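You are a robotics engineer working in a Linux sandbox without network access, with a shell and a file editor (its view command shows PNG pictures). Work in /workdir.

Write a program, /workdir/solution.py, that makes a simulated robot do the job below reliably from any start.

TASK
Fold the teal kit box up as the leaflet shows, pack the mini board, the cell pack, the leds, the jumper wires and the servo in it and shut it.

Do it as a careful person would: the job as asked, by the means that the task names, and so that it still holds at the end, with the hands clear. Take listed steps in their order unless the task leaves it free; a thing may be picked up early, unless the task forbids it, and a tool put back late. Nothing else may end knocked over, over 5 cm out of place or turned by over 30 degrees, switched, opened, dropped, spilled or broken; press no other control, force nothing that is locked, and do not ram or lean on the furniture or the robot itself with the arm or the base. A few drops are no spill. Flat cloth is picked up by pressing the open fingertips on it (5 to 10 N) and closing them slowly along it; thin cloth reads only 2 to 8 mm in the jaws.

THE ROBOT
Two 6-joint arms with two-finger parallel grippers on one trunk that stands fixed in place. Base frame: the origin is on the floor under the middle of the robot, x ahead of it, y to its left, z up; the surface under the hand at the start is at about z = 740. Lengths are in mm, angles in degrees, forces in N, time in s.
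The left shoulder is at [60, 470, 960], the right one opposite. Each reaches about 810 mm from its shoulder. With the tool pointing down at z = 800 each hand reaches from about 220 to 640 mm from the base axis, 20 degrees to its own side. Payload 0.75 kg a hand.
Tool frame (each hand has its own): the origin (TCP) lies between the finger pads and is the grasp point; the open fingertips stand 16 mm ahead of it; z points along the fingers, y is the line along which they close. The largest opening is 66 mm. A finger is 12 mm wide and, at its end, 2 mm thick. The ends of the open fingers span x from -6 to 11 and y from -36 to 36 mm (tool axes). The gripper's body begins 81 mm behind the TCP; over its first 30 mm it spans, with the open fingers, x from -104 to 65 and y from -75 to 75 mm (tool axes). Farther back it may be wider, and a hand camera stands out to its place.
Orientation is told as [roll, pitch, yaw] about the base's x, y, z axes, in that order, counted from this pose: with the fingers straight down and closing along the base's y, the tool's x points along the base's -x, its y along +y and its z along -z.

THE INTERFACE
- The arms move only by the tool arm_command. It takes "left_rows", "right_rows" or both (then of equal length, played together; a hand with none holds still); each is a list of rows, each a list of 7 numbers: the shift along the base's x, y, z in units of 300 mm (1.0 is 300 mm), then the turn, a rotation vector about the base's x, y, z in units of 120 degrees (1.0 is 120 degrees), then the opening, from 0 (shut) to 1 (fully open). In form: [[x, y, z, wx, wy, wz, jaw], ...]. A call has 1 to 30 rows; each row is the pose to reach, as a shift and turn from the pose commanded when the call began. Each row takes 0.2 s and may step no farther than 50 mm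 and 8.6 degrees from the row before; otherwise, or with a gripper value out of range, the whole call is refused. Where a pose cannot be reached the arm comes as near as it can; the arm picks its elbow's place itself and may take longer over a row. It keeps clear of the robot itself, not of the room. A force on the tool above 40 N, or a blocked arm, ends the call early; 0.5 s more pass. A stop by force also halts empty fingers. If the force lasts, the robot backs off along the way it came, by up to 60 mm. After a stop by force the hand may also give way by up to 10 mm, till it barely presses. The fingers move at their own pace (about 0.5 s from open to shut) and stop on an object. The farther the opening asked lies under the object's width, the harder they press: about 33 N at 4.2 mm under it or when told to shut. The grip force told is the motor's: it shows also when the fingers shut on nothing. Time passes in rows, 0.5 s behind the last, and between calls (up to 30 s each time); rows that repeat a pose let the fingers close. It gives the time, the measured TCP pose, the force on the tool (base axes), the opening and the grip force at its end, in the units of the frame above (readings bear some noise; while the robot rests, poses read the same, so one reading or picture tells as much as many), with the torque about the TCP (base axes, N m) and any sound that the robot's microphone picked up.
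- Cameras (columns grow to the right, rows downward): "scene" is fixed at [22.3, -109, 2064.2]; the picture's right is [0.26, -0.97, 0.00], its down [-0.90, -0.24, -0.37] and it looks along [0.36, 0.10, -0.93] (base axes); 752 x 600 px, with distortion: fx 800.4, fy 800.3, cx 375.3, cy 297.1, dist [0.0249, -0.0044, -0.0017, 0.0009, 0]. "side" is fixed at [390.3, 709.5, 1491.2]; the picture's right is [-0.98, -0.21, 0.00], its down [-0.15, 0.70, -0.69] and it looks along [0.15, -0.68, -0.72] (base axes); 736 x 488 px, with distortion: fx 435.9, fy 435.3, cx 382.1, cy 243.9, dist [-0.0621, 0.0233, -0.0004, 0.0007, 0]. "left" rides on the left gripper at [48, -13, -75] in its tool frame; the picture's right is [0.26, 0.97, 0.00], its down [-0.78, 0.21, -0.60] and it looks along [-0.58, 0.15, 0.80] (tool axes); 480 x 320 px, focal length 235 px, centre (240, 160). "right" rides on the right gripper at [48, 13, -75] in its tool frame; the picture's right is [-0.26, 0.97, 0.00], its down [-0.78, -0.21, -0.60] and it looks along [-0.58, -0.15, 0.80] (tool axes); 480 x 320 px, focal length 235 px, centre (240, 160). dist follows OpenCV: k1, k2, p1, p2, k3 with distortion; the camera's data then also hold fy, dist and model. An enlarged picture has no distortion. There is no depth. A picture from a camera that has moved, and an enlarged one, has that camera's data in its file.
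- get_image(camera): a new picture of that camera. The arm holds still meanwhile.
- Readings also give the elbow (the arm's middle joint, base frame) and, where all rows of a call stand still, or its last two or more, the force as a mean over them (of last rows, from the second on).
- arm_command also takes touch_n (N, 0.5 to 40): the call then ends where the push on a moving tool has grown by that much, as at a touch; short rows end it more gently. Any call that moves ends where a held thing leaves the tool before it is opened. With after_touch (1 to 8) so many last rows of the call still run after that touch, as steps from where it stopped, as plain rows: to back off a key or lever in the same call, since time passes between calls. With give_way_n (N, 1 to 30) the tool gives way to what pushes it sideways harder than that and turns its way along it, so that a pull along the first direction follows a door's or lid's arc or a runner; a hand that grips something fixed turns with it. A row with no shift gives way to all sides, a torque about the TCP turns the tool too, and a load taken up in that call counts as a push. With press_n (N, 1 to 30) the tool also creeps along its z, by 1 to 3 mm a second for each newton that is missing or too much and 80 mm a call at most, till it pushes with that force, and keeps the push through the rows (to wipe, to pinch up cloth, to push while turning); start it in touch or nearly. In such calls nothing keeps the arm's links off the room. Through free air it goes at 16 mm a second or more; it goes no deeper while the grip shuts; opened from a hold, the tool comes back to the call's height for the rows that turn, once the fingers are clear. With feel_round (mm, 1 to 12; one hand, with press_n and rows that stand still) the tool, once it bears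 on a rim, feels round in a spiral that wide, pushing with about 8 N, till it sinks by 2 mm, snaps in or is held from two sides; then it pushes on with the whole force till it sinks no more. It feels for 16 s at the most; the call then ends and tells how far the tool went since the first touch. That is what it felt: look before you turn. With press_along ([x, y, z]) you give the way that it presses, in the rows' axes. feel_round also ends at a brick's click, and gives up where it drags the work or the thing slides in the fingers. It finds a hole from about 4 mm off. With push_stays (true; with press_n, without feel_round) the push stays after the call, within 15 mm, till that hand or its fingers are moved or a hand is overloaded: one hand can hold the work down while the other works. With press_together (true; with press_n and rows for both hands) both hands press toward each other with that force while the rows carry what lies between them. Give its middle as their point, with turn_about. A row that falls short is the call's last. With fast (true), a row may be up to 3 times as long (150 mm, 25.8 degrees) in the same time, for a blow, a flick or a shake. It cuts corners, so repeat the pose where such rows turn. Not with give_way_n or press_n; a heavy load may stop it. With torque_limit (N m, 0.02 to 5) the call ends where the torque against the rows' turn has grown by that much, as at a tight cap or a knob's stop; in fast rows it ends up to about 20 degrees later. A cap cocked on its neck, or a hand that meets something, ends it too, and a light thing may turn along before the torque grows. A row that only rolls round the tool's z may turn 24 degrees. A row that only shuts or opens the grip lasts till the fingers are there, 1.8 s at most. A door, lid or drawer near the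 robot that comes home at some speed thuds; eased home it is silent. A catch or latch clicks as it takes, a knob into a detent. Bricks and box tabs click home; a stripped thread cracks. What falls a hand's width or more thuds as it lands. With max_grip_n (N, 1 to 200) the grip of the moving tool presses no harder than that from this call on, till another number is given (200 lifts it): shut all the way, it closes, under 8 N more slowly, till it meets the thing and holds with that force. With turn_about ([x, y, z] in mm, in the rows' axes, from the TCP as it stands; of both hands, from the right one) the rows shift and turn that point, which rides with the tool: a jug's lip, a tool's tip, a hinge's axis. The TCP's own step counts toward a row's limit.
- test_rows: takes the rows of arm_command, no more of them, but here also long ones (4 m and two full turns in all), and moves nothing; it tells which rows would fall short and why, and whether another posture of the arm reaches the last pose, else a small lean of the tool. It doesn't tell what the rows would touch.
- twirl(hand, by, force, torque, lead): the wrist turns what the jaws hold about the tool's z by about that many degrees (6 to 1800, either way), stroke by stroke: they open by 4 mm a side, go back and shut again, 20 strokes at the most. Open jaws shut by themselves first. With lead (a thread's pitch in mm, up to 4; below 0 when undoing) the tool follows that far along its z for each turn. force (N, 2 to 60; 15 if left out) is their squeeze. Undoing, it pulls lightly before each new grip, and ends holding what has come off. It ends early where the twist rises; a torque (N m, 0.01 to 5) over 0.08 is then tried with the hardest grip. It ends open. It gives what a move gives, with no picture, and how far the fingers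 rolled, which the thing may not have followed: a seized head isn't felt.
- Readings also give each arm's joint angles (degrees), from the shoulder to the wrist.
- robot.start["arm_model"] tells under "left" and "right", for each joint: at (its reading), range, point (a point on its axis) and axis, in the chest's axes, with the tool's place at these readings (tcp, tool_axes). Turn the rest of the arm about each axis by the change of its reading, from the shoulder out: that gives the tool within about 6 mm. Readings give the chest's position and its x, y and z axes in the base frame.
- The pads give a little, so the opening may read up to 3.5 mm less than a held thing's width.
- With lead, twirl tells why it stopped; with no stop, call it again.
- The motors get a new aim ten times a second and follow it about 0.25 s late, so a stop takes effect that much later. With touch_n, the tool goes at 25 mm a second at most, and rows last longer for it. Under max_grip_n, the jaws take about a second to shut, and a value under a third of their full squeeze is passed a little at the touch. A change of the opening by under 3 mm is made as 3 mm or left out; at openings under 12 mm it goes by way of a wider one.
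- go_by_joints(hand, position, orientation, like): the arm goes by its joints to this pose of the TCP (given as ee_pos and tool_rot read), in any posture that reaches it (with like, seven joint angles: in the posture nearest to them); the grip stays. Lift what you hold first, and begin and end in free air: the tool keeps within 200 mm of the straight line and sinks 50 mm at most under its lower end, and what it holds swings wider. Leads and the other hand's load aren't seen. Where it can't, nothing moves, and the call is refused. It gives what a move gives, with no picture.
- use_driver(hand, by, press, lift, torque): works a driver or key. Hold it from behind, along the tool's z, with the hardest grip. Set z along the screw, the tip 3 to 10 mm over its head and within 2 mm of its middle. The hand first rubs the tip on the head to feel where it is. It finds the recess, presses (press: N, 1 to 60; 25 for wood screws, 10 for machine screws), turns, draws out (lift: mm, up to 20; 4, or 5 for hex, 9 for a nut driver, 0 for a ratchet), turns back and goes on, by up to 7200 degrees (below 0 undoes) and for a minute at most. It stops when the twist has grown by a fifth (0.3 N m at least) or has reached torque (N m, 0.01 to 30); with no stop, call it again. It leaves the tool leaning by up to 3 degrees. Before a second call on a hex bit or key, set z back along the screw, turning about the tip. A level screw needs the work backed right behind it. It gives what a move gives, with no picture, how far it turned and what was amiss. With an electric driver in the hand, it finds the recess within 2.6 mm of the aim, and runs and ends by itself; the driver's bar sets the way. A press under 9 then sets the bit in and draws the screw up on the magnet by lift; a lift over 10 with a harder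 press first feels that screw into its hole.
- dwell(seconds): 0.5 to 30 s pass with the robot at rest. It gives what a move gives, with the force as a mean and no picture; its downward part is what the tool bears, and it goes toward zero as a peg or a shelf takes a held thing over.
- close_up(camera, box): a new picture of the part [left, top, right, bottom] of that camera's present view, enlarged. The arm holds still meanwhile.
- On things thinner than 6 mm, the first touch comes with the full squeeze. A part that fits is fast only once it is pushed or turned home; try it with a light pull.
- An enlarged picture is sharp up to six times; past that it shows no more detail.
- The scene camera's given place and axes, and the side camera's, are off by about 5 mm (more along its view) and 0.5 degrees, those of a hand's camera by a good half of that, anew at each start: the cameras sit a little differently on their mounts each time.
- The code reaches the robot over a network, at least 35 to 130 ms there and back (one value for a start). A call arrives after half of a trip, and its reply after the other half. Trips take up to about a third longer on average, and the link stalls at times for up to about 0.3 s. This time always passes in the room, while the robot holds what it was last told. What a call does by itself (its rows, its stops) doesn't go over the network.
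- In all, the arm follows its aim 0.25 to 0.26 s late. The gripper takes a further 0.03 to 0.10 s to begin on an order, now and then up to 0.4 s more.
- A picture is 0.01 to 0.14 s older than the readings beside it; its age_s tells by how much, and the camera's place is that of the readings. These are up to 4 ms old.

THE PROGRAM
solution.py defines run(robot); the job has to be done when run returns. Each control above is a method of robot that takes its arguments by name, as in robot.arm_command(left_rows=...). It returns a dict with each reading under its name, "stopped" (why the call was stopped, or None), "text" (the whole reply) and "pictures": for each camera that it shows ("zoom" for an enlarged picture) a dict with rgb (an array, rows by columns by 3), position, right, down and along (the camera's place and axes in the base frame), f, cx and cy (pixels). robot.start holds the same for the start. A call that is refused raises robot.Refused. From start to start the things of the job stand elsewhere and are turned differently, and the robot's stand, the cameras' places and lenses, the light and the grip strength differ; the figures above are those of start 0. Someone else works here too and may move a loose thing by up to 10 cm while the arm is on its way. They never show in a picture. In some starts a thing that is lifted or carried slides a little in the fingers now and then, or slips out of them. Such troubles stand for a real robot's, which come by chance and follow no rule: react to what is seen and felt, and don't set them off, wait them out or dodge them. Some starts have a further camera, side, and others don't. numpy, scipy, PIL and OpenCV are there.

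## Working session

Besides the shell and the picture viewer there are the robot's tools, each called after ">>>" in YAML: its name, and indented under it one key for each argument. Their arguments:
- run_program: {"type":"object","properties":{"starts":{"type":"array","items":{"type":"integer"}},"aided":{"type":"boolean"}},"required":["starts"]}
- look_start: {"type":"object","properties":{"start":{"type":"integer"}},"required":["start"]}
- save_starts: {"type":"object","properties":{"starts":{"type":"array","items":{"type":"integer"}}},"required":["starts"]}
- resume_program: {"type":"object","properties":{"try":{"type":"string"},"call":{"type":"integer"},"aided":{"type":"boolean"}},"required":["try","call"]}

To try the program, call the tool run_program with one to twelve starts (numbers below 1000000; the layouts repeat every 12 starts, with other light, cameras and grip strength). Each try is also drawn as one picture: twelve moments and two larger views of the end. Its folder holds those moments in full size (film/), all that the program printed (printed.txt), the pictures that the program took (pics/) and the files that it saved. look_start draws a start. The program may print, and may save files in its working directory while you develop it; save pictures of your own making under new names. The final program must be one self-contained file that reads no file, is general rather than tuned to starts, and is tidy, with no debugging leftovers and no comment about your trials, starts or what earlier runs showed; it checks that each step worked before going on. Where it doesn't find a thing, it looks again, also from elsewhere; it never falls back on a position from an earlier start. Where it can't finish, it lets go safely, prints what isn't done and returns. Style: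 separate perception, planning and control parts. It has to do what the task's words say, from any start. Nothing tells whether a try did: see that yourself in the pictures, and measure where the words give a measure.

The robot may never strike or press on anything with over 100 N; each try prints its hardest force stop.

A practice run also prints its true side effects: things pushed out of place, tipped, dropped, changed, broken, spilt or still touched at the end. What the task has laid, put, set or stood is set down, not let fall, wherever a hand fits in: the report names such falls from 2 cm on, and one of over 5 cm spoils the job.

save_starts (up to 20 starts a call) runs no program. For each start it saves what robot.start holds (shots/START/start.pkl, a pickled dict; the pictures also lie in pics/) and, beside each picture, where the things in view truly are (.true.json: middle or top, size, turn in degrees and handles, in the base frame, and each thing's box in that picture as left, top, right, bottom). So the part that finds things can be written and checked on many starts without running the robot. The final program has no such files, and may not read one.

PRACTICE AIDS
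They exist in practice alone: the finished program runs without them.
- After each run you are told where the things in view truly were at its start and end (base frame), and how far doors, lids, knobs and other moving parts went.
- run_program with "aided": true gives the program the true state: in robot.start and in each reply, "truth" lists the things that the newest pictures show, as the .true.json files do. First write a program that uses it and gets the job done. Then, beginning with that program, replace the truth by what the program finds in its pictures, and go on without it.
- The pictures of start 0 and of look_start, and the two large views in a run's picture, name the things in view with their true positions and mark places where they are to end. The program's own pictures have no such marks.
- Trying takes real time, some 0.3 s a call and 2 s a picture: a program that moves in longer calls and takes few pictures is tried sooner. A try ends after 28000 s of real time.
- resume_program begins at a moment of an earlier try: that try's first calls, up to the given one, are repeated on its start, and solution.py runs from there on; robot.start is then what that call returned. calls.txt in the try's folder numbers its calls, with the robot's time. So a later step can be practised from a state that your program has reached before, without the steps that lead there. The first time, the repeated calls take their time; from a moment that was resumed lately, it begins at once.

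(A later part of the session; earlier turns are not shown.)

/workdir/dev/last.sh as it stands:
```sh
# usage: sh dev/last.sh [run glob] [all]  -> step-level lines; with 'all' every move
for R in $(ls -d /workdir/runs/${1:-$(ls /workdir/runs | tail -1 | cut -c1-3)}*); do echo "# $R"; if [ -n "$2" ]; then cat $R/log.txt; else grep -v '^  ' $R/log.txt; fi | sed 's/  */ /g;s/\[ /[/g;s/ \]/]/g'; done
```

```bash
cd /workdir && cat src/f_fold.py
```

```text
# ======================================================================== folding

PUSHES = ((9.5, 11), (8, 9.5))      # newtons on a flap's edge, in a first and in a second attempt


class Folder:
    """The hand movements that fold and shut the box. One hand holds it down while the other works."""

    def __init__(self, rig, eyes):
        self.rig, self.eyes = rig, eyes

    @property
    def box(self):
        return self.eyes.box

    def expect(self, folds):
        self.eyes.box = self.box.folded(folds)

    def see_unmoved(self):
        before = self.box
        if not self.eyes.look().is_near(before, 9, 4):
            raise Trouble("the box has moved")

    def press(self, hand, u, v, tilt, force, height, level=0.0, look=True):
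        """Set the shut fingertips on the card and press."""
        R = lean(self.box, *tilt)
        self.rig.travel(hand, self.box.at(u, v, height), R, 0, height)
        if look:
            self.see_unmoved()
        spot = self.box.at(u, v, level + low_corner(R))
        self.rig.move(**{hand: Aim(spot + 14 * Z)})
        self.rig.move(speed=30, **{hand: [Aim(spot + 1.5 * Z), Aim(force=-force * Z)]})

    def hold(self, *where, **how):
        self.press(*where, **how)
        self.see_unmoved()

    def work(self, hand, aims, speed=90, weight=16):
        """Move one hand, while the other, which holds the box, takes up its push."""
        aims = [Aim(force=0).after(aim) if aim.force is None else aim for aim in aims]
        counter = [Aim(force=aim.force * [-0.7, -0.7, 0] - weight * Z) for aim in aims]
        self.rig.move(speed=speed, **{hand: aims, OTHER[hand]: counter})

    def profile(self, v, z, tilt, jaw, push=0.0, lift=0.0, finger=1, forward=0.0):
        """An aim in the box's middle plane, for the finger on the +v (1) or the -v (-1) side.

        The hand leans toward +v by tilt, and exerts push along +v and lift upward.
        """
        R = lean(self.box, forward, tilt, 90)
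        return Aim(self.box.at(0, v, z) - finger * R[:, 1] * jaw / 2, R, jaw, self.box.dir(0, push, lift))

    # ---------------------------------------------------------------- moving the box

    def drag(self, path):
        """Slide the blank through some frames under the fingertips of both hands."""
        box, rig = self.box, self.rig
        v, closing = (0, 0) if box["front wall"] > 12 else (-110, 90) if box["wall top"] > 12 else (-165, 90)
        if box.at(0, v, 0)[0] < 300:
            v /= 2
        self.press("left", 0, 200, (-6, 12, 90), 7, 100, look=False)
        self.hold("right", 0, v, (-6, -18, closing), 7, 100)
        for frame in path + path[-1:] * 2:
            if self.box.is_near(frame, 4, 1.5):
                continue
            goals = {h: frame.at(self.box.local(arm.tip)) for h, arm in rig.arms.items()}
            for arm in rig.arms.values():
                arm.adopt()
            rig.move(speed=60, **{h: [Aim(force=unit(goals[h] - arm.tip + 1e-6) * 4.5 - 7 * Z), Aim(goals[h])]
                                  for h, arm in rig.arms.items()})
            for _ in range(2):
                short = {h: (goals[h] - arm.tip) * [1, 1, 0] for h, arm in rig.arms.items()}
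                if max(map(np.linalg.norm, short.values())) > 2:
                    rig.move(speed=60, **{h: Aim(arm.aim.tip + 1.2 * short[h]) for h, arm in rig.arms.items()})
            self.eyes.box = self.box.put(frame)
            self.eyes.look()
        for arm in rig.arms.values():
            arm.adopt()
        rig.move(**{h: [Aim(force=0), Aim(arm.tip + 90 * Z)] for h, arm in rig.arms.items()})

    def tow(self, path):
        """Slide the finished tray through some frames by its front wall."""
        rig, arm = self.rig, self.rig.right
        grip = np.array([0, -78, 44])
        R = least_lean(arm, lambda a: lean(self.box, -a, -8, 90), [f.at(grip) for f in [self.box] + path], 6, 20)
        rig.travel("right", self.box.at(grip) - 50 * R[:, 2], R, 40, 110)
        self.see_unmoved()
        start = self.box
        rig.move(speed=60, hold=3, right=[Aim(start.at(grip)), Aim(jaw=0, force=-Z)])
        rig.move(speed=60, hold=2, right=[Aim(f.at(grip), f.R @ start.R.T @ R) for f in path])
        self.eyes.box = start.put(path[-1])
        rig.move(hold=2, right=Aim(jaw=36, force=0))
        rig.back_off("right", 50)

    # ---------------------------------------------------------------- flaps

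    def lift_edge(self, hand, edge, inward, width, R, push, peak, stiffness):
        """Raise a flap that lies flat: one fingertip pushes on its edge and takes it up by friction.

        The flap then keeps a slant, so that a finger gets under it. Gives whether the finger kept its hold.
        """
        rig, arm = self.rig, self.rig.arms[hand]
        to_middle = R[:, 1] * np.sign(R[:, 1] @ inward) * OPENING / 2 + low_corner(R) * Z
        outside, down = edge - 7 * inward + to_middle, Z
        rig.travel(hand, outside + 10 * Z, R, OPENING, 80)
        rig.move(speed=30, **{hand: Aim(outside - Z, force=-2 * Z)})
        if (arm.tip - outside)[2] < -4.8:       # the flap stands out over the table's edge
            down = 0 * Z
            rig.move(speed=30, **{hand: Aim(outside - 3 * Z, force=0)})
        rig.move(speed=30, **{hand: Aim(arm.aim.tip + 7 * inward, force=5 * inward - down)})
        arm.adopt()
        rig.move(**{hand: Aim(force=push * inward - down), OTHER[hand]: Aim(force=-0.7 * push * inward - 18 * Z)})
        start, path = arm.tip, []
        for a in np.linspace(0, peak, 11)[1:]:
            along, normal = inward * cos(a) - Z * sin(a), inward * sin(a) + Z * cos(a)
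            path.append(Aim(start + width * (inward - along), force=push * along + min(a, 20) * stiffness * normal))
        rig.move(**{hand: path})
        held = (arm.tip - arm.aim.tip) @ inward < 12
        height = max(20, 0.8 * (arm.tip - to_middle - edge)[2])
        rig.move(**{hand: [Aim(arm.aim.tip - 8 * inward, force=0), Aim(edge - 5 * inward + height * Z + to_middle)],
                    OTHER[hand]: Aim(force=-14 * Z)})
        return held

    def fold_over(self, hand, hinge, inward, width, R, top, forces):
        """Take a slanting flap over to the angle top, far past upright, since it springs back by half."""
        rig, arm = self.rig, self.rig.arms[hand]
        y, lift = R[:, 1] * np.sign(R[:, 1] @ inward), low_corner(R) * Z

        def aim(a, force):
            inset, jaw = np.interp(a, [16, 90, 120], [13, 15, 10]), np.interp(a, [50, 100, 140], [66, 40, 30])
            if a <= 90:
                point = hinge - inward * (1.5 + width * cos(a)) + Z * (width * sin(a) - inset)
                push = inward + 0.3 * cos(a) * Z
            else:
                push = inward * sin(a) + Z * cos(a)
                point = hinge + (width - inset) * (Z * sin(a) - inward * cos(a)) - 1.5 * push
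            return Aim(point + y * jaw / 2 + lift, jaw=jaw, force=force * push)

        def felt():
            p = arm.tip - y * arm.aim.jaw / 2 - lift - hinge
            return np.degrees(np.arctan2(p[2], -p @ inward) + np.arcsin(1.5 / np.hypot(p[2], p @ inward)))

        outside = hinge - inward * (width + 6) + y * OPENING / 2 + lift
        rig.move(**{hand: [Aim(outside + 28 * Z, R), Aim(outside), Aim(outside + 6 * inward, force=3 * inward)]})
        self.work(hand, [aim(a, max(3.5, 0.044 * a + 0.8)) for a in np.linspace(16, 138, 14)], 130, 14)
        angle = 138
        for force in forces:
            if felt() > top - 4 or np.linalg.norm(arm.force) > 33:
                break
            angle = min(max(felt(), 128) + 10, top)
            self.work(hand, [aim(angle, force)], 130, 14)
        self.work(hand, [aim(a, max(0, (a - 90) * 0.1)) for a in np.linspace(angle - 10, 80, 8)], 130, 14)
        rig.rise(hand, 85)

    def fold_wall(self, s, attempt):
        """Fold up a side wall: s is -1 for the near one and 1 for the far one."""
        hand, name = "left" if s > 0 else "right", f"{SIDE[s]} wall"
        arm, holder, outward = self.rig.arms[hand], OTHER[hand], 5 if s > 0 else 11

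        def axes(more):
            return lambda a: lean(self.box, (outward + more) * s, a * s, ACROSS[hand])

        flat = self.box[name] < 25
        if flat:
            self.hold(holder, -32 * s, 46 * s, (0, -32 * s, -90 * s), 18, 85)
            box = self.box
            R = least_lean(arm, axes(0), [box.at(124 * s, 58 * s, 0), box.at(112 * s, 58 * s, 35)])
            for push in PUSHES[attempt % 2]:
                if self.lift_edge(hand, box.at(149.5 * s, 58 * s, 0), box.dir(-s, 0, 0), 58, R, push, 40, 0.27):
                    break
            self.expect({name: 16, **{f"{SIDE[s]} {end} ear": 0 for end in END.values()}})
        self.hold(holder, -50 * s, -32 * s, (-6 * s, -22 * s, ACROSS[hand]), 16, 30 if flat else 85, look=not flat)
        box = self.box
        R = least_lean(arm, axes(2), [box.at(u * s, 45 * s, z) for u, z in ((124, 0), (124, 40), (40, 45))], 16)
        if not flat:
            self.rig.travel(hand, box.at(124 * s, 45 * s, 75), R, OPENING, 100)
        self.fold_over(hand, box.at(WALL_U * s, 45 * s, 1.5), box.dir(-s, 0, 0), 58, R, 165 + 2 * min(attempt, 2),
                       (11, 14, 17, 20, 23, 26))
        self.expect({name: 87, **{f"{SIDE[s]} {end} ear": -38 for end in END.values()}})

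    def fold_wing(self, s, attempt):
        """Fold up a wing of the lid with the left hand."""
        name, arm, outward = f"{SIDE[s]} wing", self.rig.left, 6 if s > 0 else 9

        def axes(more):
            return lambda a: lean(self.box, (outward + more) * s, a, 180)

        self.hold("right", -45 * s, 206, (0, -35, 180 + 90 * s), 18, 85)
        box = self.box
        if box[name] < 25:
            R = least_lean(arm, axes(0), [box.at(112 * s, 218, 0), box.at(100 * s, 218, 35)])
            for push in PUSHES[attempt % 2]:
                if self.lift_edge("left", box.at(136.8 * s, 218, 0), box.dir(-s, 0, 0), FLAP_WIDTH, R, push, 44, 0.27):
                    break
        R = least_lean(arm, axes(2), [box.at(u * s, 218, z) for u, z in ((112, 0), (112, 40), (40, 45))], 16, 6)
        if box[name] >= 25:
            self.rig.travel("left", box.at(112 * s, 245, 65), R, OPENING, 100)
        self.fold_over("left", box.at(LID_U * s, 245, 1.5), box.dir(-s, 0, 0), FLAP_WIDTH, R, 176 + 2 * min(attempt, 2),
                       (6, 7, 8, 10, 12, 15))
        self.expect({name: 88})

    def fold_ear(self, s, f):
        """Turn an ear in: s tells the side, f the end (-1 front, 1 back)."""
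        hand, name = "left" if f > 0 else "right", f"{SIDE[s]} {END[f]} ear"
        rig, arm = self.rig, self.rig.arms[hand]
        self.hold(OTHER[hand], 0, -40 * f, (0, -24 * f, ACROSS[hand]), 16, 100)
        box, slant = self.box, cos(self.box[f"{SIDE[s]} wall"])
        extremes = ((110, 125, 10), (110, 125, 70), (20, 55, 10), (95, 40, 28), (90, 45, 70))
        R = least_lean(arm, lambda a: lean(box, 0, a * f, ACROSS[hand]),
                       [box.at(s * u, f * v, z) for u, v, z in extremes], 20)
        y = R[:, 1] * np.sign(R[:, 1] @ box.dir(s, 0, 0))

        def aim(a, radius, z, gap, jaw, finger, force=0.0):
            """The outer (1) or inner (-1) finger, a gap behind the ear that stands at the angle a."""
            along, normal = box.dir(-s * sin(a), f * cos(a), 0), box.dir(-s * cos(a), -f * sin(a), 0)
            point = box.at(s * (WALL_U + z * slant), f * EAR_V, z) + radius * along - gap * normal
            return Aim(point - finger * y * (jaw / 2 + 1), R, jaw, force * normal)

        above = aim(42, 42, 28, 16, OPENING, -1).tip - 42 * R[:, 2]
        if box[name] < 35:
            rig.travel(hand, aim(0, 34, 12, 52, OPENING, 1).tip, R, OPENING, 70)
            rig.move(speed=80, **{hand: [
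                *(aim(a, 46, 12, np.interp(a, [0, 90], [0, 8]), np.interp(a, [60, 100], [66, 20]), 1, 2 + 0.012 * a)
                  for a in range(-30, 106, 15)),
                *(aim(a, 46, 12, 10, 20, 1) for a in (90, 70, 50)),
                Aim(aim(50, 46, 12, 14, 20, 1).tip - 58 * R[:, 2]), Aim(above, jaw=OPENING)]})
        else:
            rig.travel(hand, above, R, OPENING, 80)
        rig.move(speed=80, **{hand: [Aim(above + 42 * R[:, 2])] + [aim(a, 42, 28, 9, OPENING, -1, 0.06 * (a - 56))
                                                                   for a in range(60, 121, 15)]})

        def beside_wall(gap, dv=0, dz=0):
            return box.at(s * (WALL_U + 28 * slant - gap), f * (EAR_V - 34 + dv), 28 + dz)

        rig.move(speed=40, hold=2, **{hand: [Aim(beside_wall(10), jaw=44, force=0), Aim(beside_wall(4), jaw=12)]})
        rig.move(speed=80, **{hand: [Aim(beside_wall(16), jaw=56), Aim(beside_wall(16, 20, 46)),
                                     Aim(beside_wall(12, 70, 50))]})
        self.expect({name: 88})

    # ---------------------------------------------------------------- the front wall

    def front(self, v, z, tilt, jaw, push=0.0, lift=0.0):
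        """An aim for the right hand's outer finger at the front wall; the hand leans outward by tilt."""
        return self.profile(v, z, -tilt, jaw, push, lift, -1, -14 * np.clip(1 - tilt / 35, 0, 1))

    def crease_wall_top(self, attempt):
        """Bend the inner wall up on the wall's top, while the front wall is held flat."""
        self.hold("left", 0, -103, (0, 38, 180), 16, 130)
        box = self.box
        for push in PUSHES[attempt % 2]:
            if self.lift_edge("right", box.at(0, -INNER_END, 0), box.dir(0, 1, 0), 60, lean(box, 0, -12, 90),
                              push - 0.5, 46, 0.2):
                break
        path = [(-222, 40, 35, 0), (-212, 3, 35, 0), (-196, 3, 35, 0, 3)]
        path += [(-142 - 47 * cos(a) - 2 * sin(a), 4 + 47 * sin(a) - 2 * cos(a), 35, 0, 3 * sin(a), 3 * cos(a))
                 for a in range(15, 131, 15)]
        self.work("right", [self.front(*p) for p in path + [(-150, 70, 35, 0), (-195, 85, 45, 0)]])
        self.rig.back_off("left", 70)
        self.expect({"wall top": 50})

    def square_walls(self):
        """Nudge both side walls upright, so that the inner wall goes down between them."""
        box = self.box
        R = lean(box, -10, -20, 180)
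        for s in SIDE:
            def beside(gap, dv=0, dz=0):
                return box.at(s * (WALL_U - OPENING / 2 + gap), -35 + dv, 44 + dz)
            self.rig.move(right=[Aim(beside(14, -10, 90), R, OPENING), Aim(beside(14))])
            self.rig.move(speed=40, right=Aim(beside(-2), force=box.dir(-2 * s, 0, 0)))
            self.rig.move(right=[Aim(beside(14), force=0), Aim(beside(14, -10, 90))])

    def fold_front(self):
        """Raise the front wall and roll the inner wall over the ears, down to its slots."""
        def on_wall(a, radius):
            return -WALL_V - radius * cos(a) - 2.5 * sin(a), 1.5 + radius * sin(a) - 2.5 * cos(a)

        def astride(inner, outer, *force):
            dv, dz = np.subtract(inner, outer)
            return self.front(*outer, np.degrees(np.arctan2(dz, dv)), np.hypot(dv, dz), *force)

        self.hold("left", 0, 42, (0, 24, 180), 16, 100)
        start = self.front(-205, 50, 55, 66)
        self.rig.travel("right", start.tip, start.R, OPENING, 130)
        path = [(-185, 14, 55, 66), (-165, 3, 55, 66), (-138, 3, 55, 66, 3)]
        path += [(*on_wall(a, 57), 55, 66, 3, 2 * cos(a)) for a in (10, 20, 30)]
        path += [(*on_wall(a, 55), 94 - a, 66, 4 * sin(a), 2 * cos(a)) for a in (45, 60, 75, 88)]
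        path += [(*on_wall(75, 57), 12, 66), (-112, 112, 12, 66), (-165, 125, 30, 30)]
        self.work("right", [self.front(*p) for p in path])
        self.expect({"front wall": 45, "wall top": 50})
        self.square_walls()
        self.work("right", [astride((-150, 130), (-180, 105)), astride((-150, 90), (-180, 62)),
                            astride((-123, 87), (-160, 52), 2)])
        for step in (((-93, 93), (-133, 53), 2, -1), ((-69, 91), (-109, 51), 2, -1), ((-46, 83), (-84, 42), 4, -1),
                     ((-38, 66), (-82, 40), 4, -3), ((-37, 52), (-82, 36), 3, -4), ((-41, 38), (-82, 30), 2, -4),
                     ((-52, 24), (-82, 22), 2, -3)):
            self.work("right", [astride(*step)])
        self.expect({"front wall": 90, "wall top": 82, "inner wall": 97})
        self.seat_tabs((0,))

    def seat_tabs(self, places):
        """Pinch the inner wall home with a roll of the hand, then press its tabs into their slots from above."""
        for pinch in ([(-80, 21, -5, 26, 4)] * 2, [(-79, 21, -5, 12, 4), (-79, 21, -5, 7, 4)],
                      [(-79, 21, 0, 7, 6)], [(-79, 21, 5, 7, 8)], [(-79, 21, 8, 7, 8)],
                      [(-81, 22, 3, 5, 4), (-81, 22, -2, 5, 4)], [(-86, 22, 0, 22), (-86, 19, 0, 22)],
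                      [(-81, 19, 0, 6)] * 3, [(-88, 22, 0, 24), (-88, 85, 0, 24), (-77, 85, 0, 0)]):
            self.work("right", [self.front(*p) for p in pinch])
        for u in places:
            def top(z):
                return self.box.at(u, -77, z)
            self.rig.move(speed=60, hold=2, right=[Aim(top(80)), Aim(top(63)), Aim(top(61), force=-19 * Z)])
            self.rig.move(right=[Aim(force=0), Aim(top(85))])

    def secure_front(self):
        """Work once more on a front wall that stands, but whose tabs were not heard to click."""
        self.hold("left", 0, 42, (0, 24, 180), 16, 100)
        start = self.front(-90, 30, 0, 56)
        self.rig.travel("right", start.tip, start.R, start.jaw, 110)
        self.seat_tabs((0, -45, 45))

    # ---------------------------------------------------------------- the lid

    def crease_tuck(self, attempt):
        self.hold("right", 0, 215, (0, -35, 270), 16, 90)
        box = self.box
        for push in PUSHES[attempt % 2]:
            if self.lift_edge("left", box.at(0, TUCK_V + FLAP_WIDTH, 0), box.dir(0, -1, 0), FLAP_WIDTH,
                              lean(box, 0, 12, 90), push, 50, 0.27):
                break
        path = [(362, 40, 35, 0), (352, 3, 35, 0), (337, 3, 35, 0, -3)]
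        path += [(TUCK_V + 38 * cos(a) + 3.5 * sin(a), 1.5 + 38 * sin(a) - 2 * cos(a), 35, 0, -4 * sin(a), 4 * cos(a))
                 for a in range(15, 106, 15)]
        self.work("left", [self.profile(*p) for p in path + [(315, 45, 35, 0), (360, 60, 45, 0)]])
        self.rig.back_off("right", 70)
        self.expect({"tuck": 50})

    def fold_back_wall(self):
        """Take the back wall upright by the lid; it then springs part of the way back."""
        def on_lid(a, radius):
            return WALL_V + radius * cos(a) + 2.5 * sin(a), 1.5 + radius * sin(a) - 2.5 * cos(a)

        self.hold("right", 0, 0, (0, -24, 0), 16, 110)
        start = self.profile(355, 50, 55, 66)
        self.rig.travel("left", start.tip, start.R, OPENING, 130)
        path = [(335, 9, 55, 66), (304, 9, 55, 66), *((*on_lid(a, 219), 55, 66, 0, 1) for a in (6, 12, 20, 32)),
                (*on_lid(18, 225), 55, 66), (310, 5, 55, 66), (275, 5, 55, 66),
                *((*on_lid(a, 192), 55, 66, -1, 1) for a in (10, 20, 30, 42, 55)),
                *((*on_lid(a, 197), 48, 66, -1) for a in (68, 80, 98)), (*on_lid(75, 197), 50, 66),
                *((*on_lid(a, radius), 55, 66) for a, radius in ((55, 195), (35, 200), (30, 290)))]
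        self.work("left", [self.profile(*p) for p in path])
        self.expect({"back wall": 31, "lid": 0})

    def shut_lid(self):
        """Bring the lid over with the left hand, guide the tuck in with the right, and press the lid home."""
        rig = self.rig

        def on_lid(back, lid, radius, gap=2.0):
            """A point (v, z) behind the lid, with the back wall and the lid at these folds."""
            a = back + lid
            return np.array([WALL_V + WALL_WIDTH * cos(back) + radius * cos(a) + gap * sin(a),
                             1.5 + WALL_WIDTH * sin(back) + radius * sin(a) - gap * cos(a)])

        def behind(point, tilt, *force):
            """The shut fingers at a point, leaning no more than keeps the gripper off the table."""
            steepest = np.degrees(np.arccos(max((22 - point[1]) / 116, -1))) - 39
            return self.profile(*point, min(tilt, steepest), 0, *force)

        def straddle(lid, weight):
            """One finger on the lid, the other behind the back wall, so that the box cannot slide away."""
            point = on_lid(90, lid, 55)
            return self.profile(*point, np.degrees(np.arccos((85 - point[0]) / 65)), 65, -1, -weight, -1)

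        def at_tuck(lid, slope, radius, force):
            along, normal = np.array([-sin(slope), cos(slope)]), np.array([-cos(slope), -sin(slope)])
            point = on_lid(90, lid, LID_LENGTH, 0) + radius * along - 2 * normal
            return Aim(self.box.at(0, *point), force=self.box.dir(0, *(force * normal)))

        self.hold("right", 0, -78, (0, -40, 90), 14, 110, level=WALL_TOP - 4)
        box = self.box
        back, lid = box["back wall"], box["lid"]
        if lid < 20:
            first = np.maximum(on_lid(back, lid, 125, 30), [0, 25])
            path = [behind(first + [85, 0], 70), behind(first, 70)]
            path += [behind(on_lid(a, lid, 130), np.interp(a, [40, 85], [70, 47]), -1) for a in np.linspace(back, 90, 7)]
            path += [behind(on_lid(90, 5, 100, 3.5), 45, -1), behind(on_lid(90, 15, 70, 3.5), 45, -2),
                     self.profile(*on_lid(90, 35, 55), 42, 30, -3, -1, -1)]
        else:
            path = [behind(on_lid(back, lid, 30, 60), 45)]
            path += [behind(on_lid(a, min(lid, 45), 30), 45, -3) for a in np.linspace(back, 90, 4)]
        rig.travel("left", path[0].tip, path[0].R, 0, 220)
        rig.move(speed=90, left=path[1:] + [self.profile(*on_lid(90, 48, 55), 40, 64, -3, -3, -1)])
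        self.expect({"back wall": 90, "lid": 48})
        rig.right.adopt()
        rig.move(right=[Aim(force=0), Aim(box.at(0, -100, 90)), Aim(box.at(0, -135, 135))])
        rig.move(speed=60, left=straddle(62, 3))
        rig.move(speed=60, hold=1, right=[at_tuck(62, slope, 38, f) for slope, f in ((105, 0), (130, 2), (150, 4), (168, 5))])
        for lid, slope, radius in ((66, 174, 37), (70, 178, 36), (75, 179, 33)):
            rig.move(speed=40, left=straddle(lid, 3), right=at_tuck(lid, slope, radius, 5))
        rig.move(right=[Aim(box.at(0, -100, 85), force=0), Aim(box.at(0, -110, 130))])
        rig.move(speed=40, left=straddle(82, 4))
        rig.move(right=[Aim(box.at(0, -55, 120)), Aim(box.at(0, -55, 85))])
        rig.move(speed=30, hold=1, left=straddle(90, 2), right=[Aim(box.at(0, -60, 63)), Aim(force=-8 * Z)])
        rig.back_off("right", 60)
        rig.back_off("left", 70)
        self.expect({"back wall": 89, "lid": 92, "tuck": 87})
```

```bash
cd /workdir && cat src/g_pack.py src/h_job.py
```

```text
# ======================================================================== packing

class Packer:
    """The right hand's work with the packets."""

    def __init__(self, rig, eyes):
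        self.rig, self.eyes, self.arm = rig, eyes, rig.right

    def heights(self, without, box=None):
        others = [p for name, p in self.eyes.packets.items() if name != without]
        return height_map(self.eyes.table, box or self.eyes.box, others)

    def level(self, packet):
        """The height of what the packet lies on."""
        return CARD * Plan.read(Plan.covered([self.eyes.box.hulls()["floor"]]), packet.origin)

    def stow(self, name):
        """Put a packet into the box; one that is out of easy reach is brought nearer first."""
        heights = self.heights(name)
        if not self.transfer(name, slots(self.eyes.box, self.eyes.packets[name], heights)[:12], heights):
            self.put_aside(name, Plan.distance(Plan.covered(self.eyes.box.hulls().values())) < 30)

    def put_aside(self, name, zone):
        """Take a packet to a free place on the table, outside a zone."""
        heights, packet = self.heights(name), self.eyes.packets[name]
        if not self.transfer(name, free_spots(self.arm, packet, self.eyes.table, heights, zone), heights):
            self.slide(packet, heights)

    def transfer(self, name, goals, heights):
        """Pick a packet up and set it down at one of the goals; False if there is no way to do so."""
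        rig, packet = self.rig, self.eyes.packets[name]
        for _ in range(3):
            plan = plan_transfer(self.arm, packet, self.level(packet), goals, heights)
            if not plan:
                return False
            take, put = plan
            height = 55 + Plan.read(heights, packet.footprint(40)).max().clip(18, WALL_TOP) - 18
            rig.travel("right", rig.within_reach("right", take.tip + height * Z + 14 * take.R[:, 0], take.R),
                       take.R, OPENING, 110)
            seen = find_packet(rig.hand_view("right")[0], name) or self.eyes.packet_near(packet)
            if not seen:
                raise Trouble(f"the {name} is no longer where it was")
            seen = seen.put(Frame(*seen.origin[:2], packet.yaw + wrap(seen.yaw - packet.yaw, 180)))
            if seen.is_near(packet, 12, 12):
                take.tip, take.R = seen.at(packet.local(take.tip)), seen.R @ packet.R.T @ take.R
                self.carry(name, take, put, heights)
                return True
            packet = seen
        raise Trouble(f"the {name} does not stay in one place")

    def carry(self, name, take, put, heights):
        rig, box = self.rig, self.eyes.box

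        def move(*path, **how):
            rig.move(right=list(path), **how)
            if not take.width - 6 < self.arm.width < take.width + 4:
                rig.move(right=Aim(jaw=take.jaw, force=0), hold=2)
                raise Trouble(f"the {name} is not in the fingers")

        rig.move(speed=80, right=[Aim(take.tip - 30 * take.R[:, 2], take.R, take.jaw), Aim(take.tip)])
        rig.move(right=Aim(take.tip + np.clip(take.tip - self.arm.tip, -4, 4)))
        move(Aim(jaw=0), hold=3)
        move(*carrying_path(take, put, heights), speed=110)
        if Plan.read(Plan.covered([box.hulls()["floor"]]), put.tip):
            now = self.eyes.look()
            if not now.is_near(box, 5, 3):
                move(*carrying_path(put, take, heights), Aim(take.tip - 2 * Z), speed=80)
                rig.move(right=Aim(jaw=take.jaw), hold=2)
                raise Trouble("the box has moved")
        rig.move(speed=70, right=Aim(put.tip + 10 * Z))
        rig.move(speed=30, hold=1, right=Aim(put.tip + np.clip(put.tip - self.arm.tip, -4, 4) * [1, 1, 0] - 2 * Z, force=-Z))
        rig.move(hold=2, right=Aim(jaw=put.jaw, force=0))
        rig.move(speed=80, right=Aim(put.tip - 62 * put.R[:, 2]))

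    def slide(self, packet, heights):
        """Draw a packet that cannot be gripped where it lies toward more room, with a fingertip on its top."""
        top = packet.origin + (self.level(packet) + packet.size[2]) * Z
        home = unit((self.arm.model.chain.shoulder - top) * [1, 1, 0])
        room = np.minimum(Plan.distance(heights > CARD + 1), self.eyes.table.inside)
        step = max((about_z(a) @ home * length for a in range(0, 360, 20) for length in (20, 45)),
                   key=lambda d: min(Plan.read(room, packet.footprint() + d).min(), 35) + 0.3 * d @ home
                   - 100 * (Plan.read(room, packet.footprint(-3) + d / 2).min() == 0))
        R = least_lean(self.arm, lambda a: tool_axes(-Z * cos(a) - home * sin(a), np.cross(Z, home)), [top, top + step])
        self.rig.travel("right", top + 12 * Z, R, 0, 110)
        self.rig.move(speed=30, right=[Aim(top), Aim(force=-3 * Z), Aim(top + step, force=unit(step) * 2 - 3 * Z)])
        self.rig.back_off("right", 50)

# ======================================================================== the job

# Hand poses over the blank for calibrating an arm: u, v, height, the fingers' slant along u and v, their roll.
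CALIBRATION_POSES = [(-40, 90, 130, 0, 0.2, -60), (-60, 60, 110, 0.3, 0.6, -80), (40, 60, 120, 0.5, 0.3, -50),
                     (60, 20, 110, 0.1, 0.9, -20), (-20, 40, 140, -0.3, 0.8, 0), (-80, 0, 120, -0.2, 0.3, 20),
                     (0, 20, 130, 0.4, 0.5, 50), (60, 40, 110, 0.6, 0.6, 80), (-60, -20, 110, 0.2, 1, 30),
                     (0, 0, 100, 0, 0.6, -30)]
MOST_TRIES = 6
EARS = {f"{SIDE[s]} {END[f]} ear": (s, f) for f in (1, -1) for s in SIDE}
WALL_DOUBTS = [{f"{side} wall": angles(72, 96)} for side in SIDE.values()]
FRONT_DOUBTS = [{"front wall": angles(0, 90, 15), "wall top": (0, 25, 50, 82), "inner wall": (0, 25, 55, 97)},
                {"front wall": angles(0, 93, 3)}, {"wall top": angles(0, 99, 3)}, {"inner wall": angles(0, 102, 3)}]
LID_DOUBTS = [{"back wall": angles(0, 90, 6), "lid": (0, 15, 30, 45, 60, 75, 91)},
              {"back wall": angles(0, 91)}, {"lid": angles(-3, 93)}]


class Step:
    """A piece of work: what it is called, how it is done, and the folds that it may change."""

    def __init__(self, name, action, doubts=()):
        self.name, self.action, self.doubts = name, action, doubts


class Job:
    """Decides from what is seen which step comes next, and repeats those that did not work."""

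    def __init__(self, robot):
        self.rig = Rig(robot)
        self.eyes = Eyes(self.rig)
        self.folder, self.packer = Folder(self.rig, self.eyes), Packer(self.rig, self.eyes)
        self.tries = collections.Counter()
        self.stations = {}
        self.to_do = [("folding the tray", self.next_for_tray), ("folding the lid", self.next_for_lid),
                      ("packing", self.next_for_packing), ("shutting the lid", self.next_for_shutting)]

    @property
    def box(self):
        return self.eyes.box

    def prepare(self):
        """Find the things, and learn from pictures of the blank where the hands truly are."""
        self.rig.park(*HANDS)
        self.eyes.find_blank()
        for hand in HANDS:
            if not any(self.calibrate(hand) for _ in range(3)):
                raise Trouble(f"the {hand} hand's camera does not find the blank")
        self.eyes.survey()
        offset = np.mean([arm.model.errors[6:8] for arm in self.rig.arms.values()], 0)
        self.stations = plan_stations(self.eyes.table, self.box, offset)

    def calibrate(self, hand):
        arm, box, side, shots = self.rig.arms[hand], self.box, 1 if hand == "left" else -1, []
        for u, v, z, slant_u, slant_v, roll in CALIBRATION_POSES:
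            R = tool_axes([slant_u, -side * slant_v, -1], about_z(side * (roll - 55)) @ Y)
            tips = (box.at(u, v * side, z) + np.array([-0.5, 0.7 * side, 0]) * back for back in range(0, 200, 15))
            tip = next((p for p in tips if arm.can_reach(p, R, 15)), None)
            if tip is not None:
                self.rig.move(speed=200, spin=40, **{hand: Aim(tip, R, OPENING)})
                shots.append((*self.rig.hand_view(hand), box))
        self.rig.park(hand)
        if not self.eyes.look().is_near(box, 1.5, 0.5):
            return False
        agreeing, miss = calibrate_arm(arm.model, shots)
        if agreeing < 300 or miss > 0.8:
            arm.model.errors[:] = 0
        arm.adopt()
        return arm.model.errors.any()

    def work(self):
        while self.to_do:
            step = self.to_do[0][1]()
            if step:
                self.take(step)
            else:
                self.to_do.pop(0)

    def take(self, step):
        if self.tries[step.name] >= MOST_TRIES:
            raise Trouble(f"could not {step.name}")
        try:
            step.action()
        except Trouble as trouble:
            print(f"{step.name}: {trouble}")
            self.let_go()
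        self.tries[step.name] += 1
        self.rig.park(*HANDS)
        self.eyes.look(*step.doubts)

    def let_go(self):
        """Loosen any grip and draw back the hands that are at work."""
        for hand, arm in self.rig.arms.items():
            with contextlib.suppress(Trouble):
                if arm.width > arm.aim.jaw + 3:
                    self.rig.move(hold=2, **{hand: Aim(jaw=min(OPENING, arm.width + 10))})
                if arm.tip[2] < TABLE + 200:
                    self.rig.back_off(hand, 70)

    def at_station(self, station, step):
        """The step, or first what brings the box to the station for it."""
        goal, eyes = self.stations[station], self.eyes
        if self.box.is_near(goal, 10, 3.5):
            return step
        eyes.survey()
        path = plan_drag(eyes.table, self.box, goal)
        zone = work_zone(self.box, path, self.stations, station)
        for name, packet in sorted(eyes.packets.items(), key=lambda item: item[1].origin[0]):
            if Plan.read(zone, packet.footprint()).any() and not is_stowed(self.box, packet, -10):
                return Step(f"put the {name} aside", lambda: self.packer.put_aside(name, zone))
        move = self.folder.tow if self.front_stands() else self.folder.drag
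        return Step(f"move the box for the {station}", lambda: move(path))

    def front_stands(self):
        return self.box["front wall"] > 83 and self.box["wall top"] + self.box["inner wall"] > 150

    def next_for_tray(self):
        box, folder, tries = self.box, self.folder, self.tries
        if self.front_stands():
            if self.rig.heard.count("click") >= 2 or tries["seat the tabs"] >= 2:
                return None
            return self.at_station("front", Step("seat the tabs", folder.secure_front, FRONT_DOUBTS + WALL_DOUBTS))
        for s, side in SIDE.items():
            wall = f"{side} wall"
            ears = [ear for ear in EARS if ear.startswith(side)]
            n = tries[f"fold the {wall}"]
            if box[wall] < 86.5 - 1.5 * n and max(box[ear] for ear in ears) < 30:
                doubts = [{wall: angles(0, 99)}, *({ear: angles(-60, 15, 3)} for ear in ears)]
                return self.at_station(wall, Step(f"fold the {wall}", lambda: folder.fold_wall(s, n), doubts))
        for ear, (s, f) in EARS.items():
            if box[ear] < 78 and (f > 0 or box["front wall"] < 20):
                doubts = WALL_DOUBTS + [{ear: angles(-60, 111)}]
                return self.at_station("front", Step(f"fold the {ear}", lambda: folder.fold_ear(s, f), doubts))
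        if box["front wall"] < 20 and box["wall top"] + box["inner wall"] < 38:
            n = tries["crease the wall's top"]
            return self.at_station("front", Step("crease the wall's top", lambda: folder.crease_wall_top(n), FRONT_DOUBTS))
        return self.at_station("front", Step("fold the front wall", folder.fold_front, FRONT_DOUBTS + WALL_DOUBTS))

    def next_for_lid(self):
        box, folder, tries = self.box, self.folder, self.tries
        if box["back wall"] > 15:
            return None
        for s, side in SIDE.items():
            wing = f"{side} wing"
            n = tries[f"fold the {wing}"]
            if box[wing] < 86.5 - n:
                return self.at_station("lid", Step(f"fold the {wing}", lambda: folder.fold_wing(s, n),
                                                   [{wing: angles(0, 99)}]))
        if box["tuck"] < 38:
            n = tries["crease the tuck"]
            return self.at_station("lid", Step("crease the tuck", lambda: folder.crease_tuck(n), [{"tuck": angles(0, 90)}]))
        return self.at_station("lid", Step("fold the back wall", folder.fold_back_wall, LID_DOUBTS))

    def next_for_packing(self):
        eyes, shoulder = self.eyes, self.rig.right.model.chain.shoulder
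        eyes.survey()
        loose = [p for p in eyes.packets.values() if not is_stowed(self.box, p)]
        if loose:
            name = min(loose, key=lambda p: np.linalg.norm(p.origin - shoulder) + 100 * self.tries[f"pack the {p.name}"]).name
            step = Step(f"pack the {name}", lambda: self.packer.stow(name))
            return step if self.box.is_near(self.stations["lid"], 25, 10) else self.at_station("lid", step)
        for name in PACKETS:
            if name not in eyes.packets:
                return Step(f"find the {name}", lambda: None)
        return None

    def next_for_shutting(self):
        if self.box["back wall"] > 82 and self.box["lid"] > 82:
            return None
        step = Step("shut the lid", self.folder.shut_lid, LID_DOUBTS)
        return step if self.box.is_near(self.stations["lid"], 25, 10) else self.at_station("lid", step)


def run(robot):
    job = Job(robot)
    try:
        job.prepare()
        job.work()
        print("The kit box is folded, packed and shut.")
    except Trouble as trouble:
        job.let_go()
        with contextlib.suppress(Trouble):
            job.rig.park(*HANDS)
        print(f"Stopped: {trouble}. Not done: {', '.join(name for name, _ in job.to_do)}.")
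```

>>> run_program:
  starts: [6]
  aided: true

```text
start 6: the program ran to its end; ended at 975 s after 627 calls; force stops 0; side effects: kit cells was dropped, not set down; cell pack was let fall 6 cm into its place; picture: runs/044_start6/film.png
truly, at the start (base frame, mm): teal kit box middle [460.0, 51.0, 741.0], turned -7.0 degrees; mini board middle [296.0, -380.0, 748.0], turned -113.0 degrees; teal kit box inside top [460.0, 53.0, 743.0], turned -7.0 degrees; cell pack middle [621.0, -249.0, 748.0], turned -58.0 degrees; leds middle [452.0, -369.0, 748.0], turned 60.0 degrees; jumper wires middle [614.0, -359.0, 748.0], turned -109.0 degrees; servo middle [320.0, -274.0, 749.0], turned 125.0 degrees; teal kit box left side middle [340.0, 65.0, 741.0], turned to 0.0 degrees (shut 90.0, open 0.0); teal kit box left front ear middle [328.0, -42.0, 741.0], turned to -0.0 degrees (shut 90.0, open 0.0); teal kit box left back ear middle [353.0, 172.0, 741.0], turned to 0.0 degrees (shut 90.0, open 0.0); teal kit box front wall middle [447.0, -59.0, 741.0], turned to -0.0 degrees (shut 90.0, open 0.0); teal kit box wall top middle [443.0, -91.0, 741.0], turned to -0.0 degrees (shut 90.0, open 0.0); teal kit box inner wall middle [440.0, -123.0, 741.0], turned to -0.0 degrees (shut 90.0, open 0.0); teal kit box back wall middle [473.0, 161.0, 741.0], turned to -0.0 degrees (shut 90.0, open 0.0); teal kit box left lid wing middle [377.0, 282.0, 741.0], turned to 0.0 degrees (shut 90.0, open 0.0); teal kit box right side middle [580.0, 37.0, 741.0], turned to -0.0 degrees (shut 90.0, open 0.0)
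truly, at the end (base frame, mm): teal kit box middle [398.0, -121.0, 741.0], turned 1.0 degrees; mini board middle [357.0, -92.0, 751.0], turned -90.0 degrees; teal kit box inside top [398.0, -119.0, 743.0], turned 1.0 degrees; cell pack middle [439.0, -147.0, 751.0], turned -93.0 degrees; leds middle [399.0, -156.0, 751.0], turned 91.0 degrees; jumper wires middle [406.0, -88.0, 751.0], turned -89.0 degrees; servo middle [352.0, -154.0, 752.0], turned 90.0 degrees; green keycap middle [345.0, 492.0, 746.0], turned -88.0 degrees; white keycap middle [397.0, 492.0, 746.0], turned -96.0 degrees; purple keycap middle [345.0, 442.0, 746.0], turned -92.0 degrees; keypad case middle [445.0, 612.0, 757.0], turned -90.0 degrees; blue keycap middle [397.0, 442.0, 746.0], turned -94.0 degrees; orange keycap middle [345.0, 392.0, 746.0], turned -87.0 degrees; pink keycap middle [449.0, 492.0, 746.0], turned -89.0 degrees; red keycap middle [397.0, 392.0, 746.0], turned -90.0 degrees; yellow keycap middle [449.0, 442.0, 746.0], turned -83.0 degrees
truly, parts that move: teal kit box left side turns from 90 (shut) to 0 (open) degrees: 0 at the start, 0 to 161.4 on the way, 90.1 at the end; teal kit box left front ear turns from 90 (shut) to 0 (open) degrees: -0 at the start, -74.1 to 166.1 on the way, 89.6 at the end; teal kit box left back ear turns from 90 (shut) to 0 (open) degrees: 0 at the start, -78.4 to 166 on the way, 87 at the end; teal kit box front wall turns from 90 (shut) to 0 (open) degrees: -0 at the start, -0 to 90.4 on the way, 89.5 at the end; teal kit box wall top turns from 90 (shut) to 0 (open) degrees: -0 at the start, -0.2 to 97.8 on the way, 93.7 at the end; teal kit box inner wall turns from 90 (shut) to 0 (open) degrees: -0 at the start, -1.2 to 109.6 on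 the way, 85.5 at the end; teal kit box back wall turns from 90 (shut) to 0 (open) degrees: -0 at the start, -0.1 to 28.7 on the way, 26.5 at the end; teal kit box left lid wing turns from 90 (shut) to 0 (open) degrees: 0 at the start, 0 to 172 on the way, 90.3 at the end
pack the cell pack: the box does not look as it should
```

```bash
cd /workdir && sh dev/last.sh; cat runs/044*/printed.txt
```

```text
# /workdir/runs/044_start6
cal 10 971 0.23 [0.7 0.5 -0.2 -1.8 1.4 -2.9 19.6 -4.9 1.2 0.3 -0.2 -0.2 -1.3 2.2 1.2 0.1 -0.1 0.1 0. -0.3] 1
cal 10 1307 0.24 [0.5 0.5 0.4 -2.6 -2.1 5.1 9.8 -2.5 -0.7 -0.3 -0.6 0.1 0.7 1. -1.9 0.3 -0.3 0.2 -0.1 0.2] 2
stations {'near wall': array([439.7, 11.3]), 'far wall': array([399.7, 8.3]), 'front': array([399.7, 6.3]), 'lid': array([409.7, -138.7])} cam [0.2 0.3 -0.2] off [14.8 -6.8 0.2] found 5
== 54 move the box for the near wall (sim 53 real 36)
== 78 fold the near wall (sim 85 real 59)
114 look [440.5 9.3] -0.2 q0.87 err [-0.3 0. -0.4] NW=83 nfe=-36 nbe=-24(-36)
== 114 fold the near wall (sim 143 real 92)
132 look [441.8 7.7] -0.2 q0.69 err [-0. -0.5 -0.4] NW=88 nfe=-15(-38) nbe=-39
== 134 move the box for the far wall (sim 175 real 111)
== 153 fold the far wall (sim 201 real 128)
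187 look [397.5 12.4] 4.2 q0.86 err [-0.4 0.2 -0.] FAR=88 nfe=-15(-38) ffe=-40 fbe=-51(-38)
== 187 fold the near back ear (sim 255 real 162)
203 look [397. 12.7] 4.1 q0.83 err [-0.8 -0.6 -0.1] NW=83 FAR=88 nfe=-15(-38) nbe=87 fbe=-51(-38)
== 203 fold the far back ear (sim 289 real 181)
219 look [397. 12.5] 4.1 q0.84 err [-0.9 0.3 -0.1] NW=83 FAR=83 nfe=-15(-38) fbe=85
== 219 fold the near front ear (sim 322 real 200)
235 look [397.6 11.2] 4.1 q0.79 err [-0.2 -0. -0.1] NW=80 FAR=84 nfe=88(86)
== 235 fold the far front ear (sim 356 real 220)
251 look [398.3 10.] 4.1 q0.73 err [-0.6 -0.2 -0.1] NW=80 FAR=82 ffe=88
== 251 crease the wall's top (sim 389 real 237)
269 look [398.5 8.9] 4.0 q0.73 err [-0.3 -0.3 -0.2] FW=5(-0) WT=3(10) IW=-0
== 269 crease the wall's top (sim 423 real 253)
287 look [399.3 7.4] 4.0 q0.75 err [-0.5 -0.8 -0.2] FW=0 WT=27(47) IW=24(1)
== 287 fold the front wall (sim 457 real 268)
329 look [400.5 3.9] 3.4 q0.88 err [0.7 -0.3 0.2] NW=89 FAR=91(89) FW=90 WT=6(90) IW=96(89)
== 329 fold the front wall (sim 529 real 306)
367 look [402. 0.1] 2.5 q0.86 err [2.2 -0.2 0.3] NW=89(91) FAR=94(91) FW=90 WT=96(88) IW=24(91)
== 367 fold the front wall (sim 596 real 341)
405 look [401.7 -2.1] 1.5 q0.88 err [1.9 -0.3 0.3] NW=90(91) FAR=94(91) FW=90 WT=81(94) IW=84
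== 407 move the box for the lid (sim 664 real 376)
== 418 move the box for the lid (sim 680 real 385)
== 427 fold the near wing (sim 694 real 391)
451 look [409.7 -133.6] 0.9 q0.81 err [-0.1 0.2 -0.3] WT=81(95) nwg=90
== 451 fold the far wing (sim 734 real 412)
474 look [410.8 -132.7] 1.4 q0.70 err [0. 0.1 0.2] WT=81(95) fwg=91(89)
== 474 crease the tuck (sim 773 real 433)
493 look [410.8 -132.1] 1.4 q0.70 err [-0. -0.4 0.2] WT=81(95) TK=45
== 493 fold the back wall (sim 805 real 450)
507 look [411.6 -131.8] 1.6 q0.65 err [-0.3 -1. 0.4] WT=81(94) BW=28(-0) LID=1(12)
== 509 pack the mini board (sim 839 real 472)
== 525 pack the servo (sim 862 real 487)
== 541 pack the leds (sim 884 real 503)
== 557 pack the jumper wires (sim 906 real 519)
== 573 pack the cell pack (sim 930 real 537)
== 588 pack the cell pack (sim 949 real 550)
!! pack the cell pack: the box does not look as it should
== 609 find the mini board (sim 970 real 571)
== 612 find the mini board (sim 970 real 574)
== 615 find the mini board (sim 970 real 576)
== 618 find the mini board (sim 970 real 579)
== 621 find the mini board (sim 970 real 582)
== 624 find the mini board (sim 970 real 585)
== 627 find the mini board (sim 970 real 589)
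ERR Trouble('could not find the mini board') take:80 < take:74 < work:74 < go:93
pack the cell pack: the box does not look as it should
```

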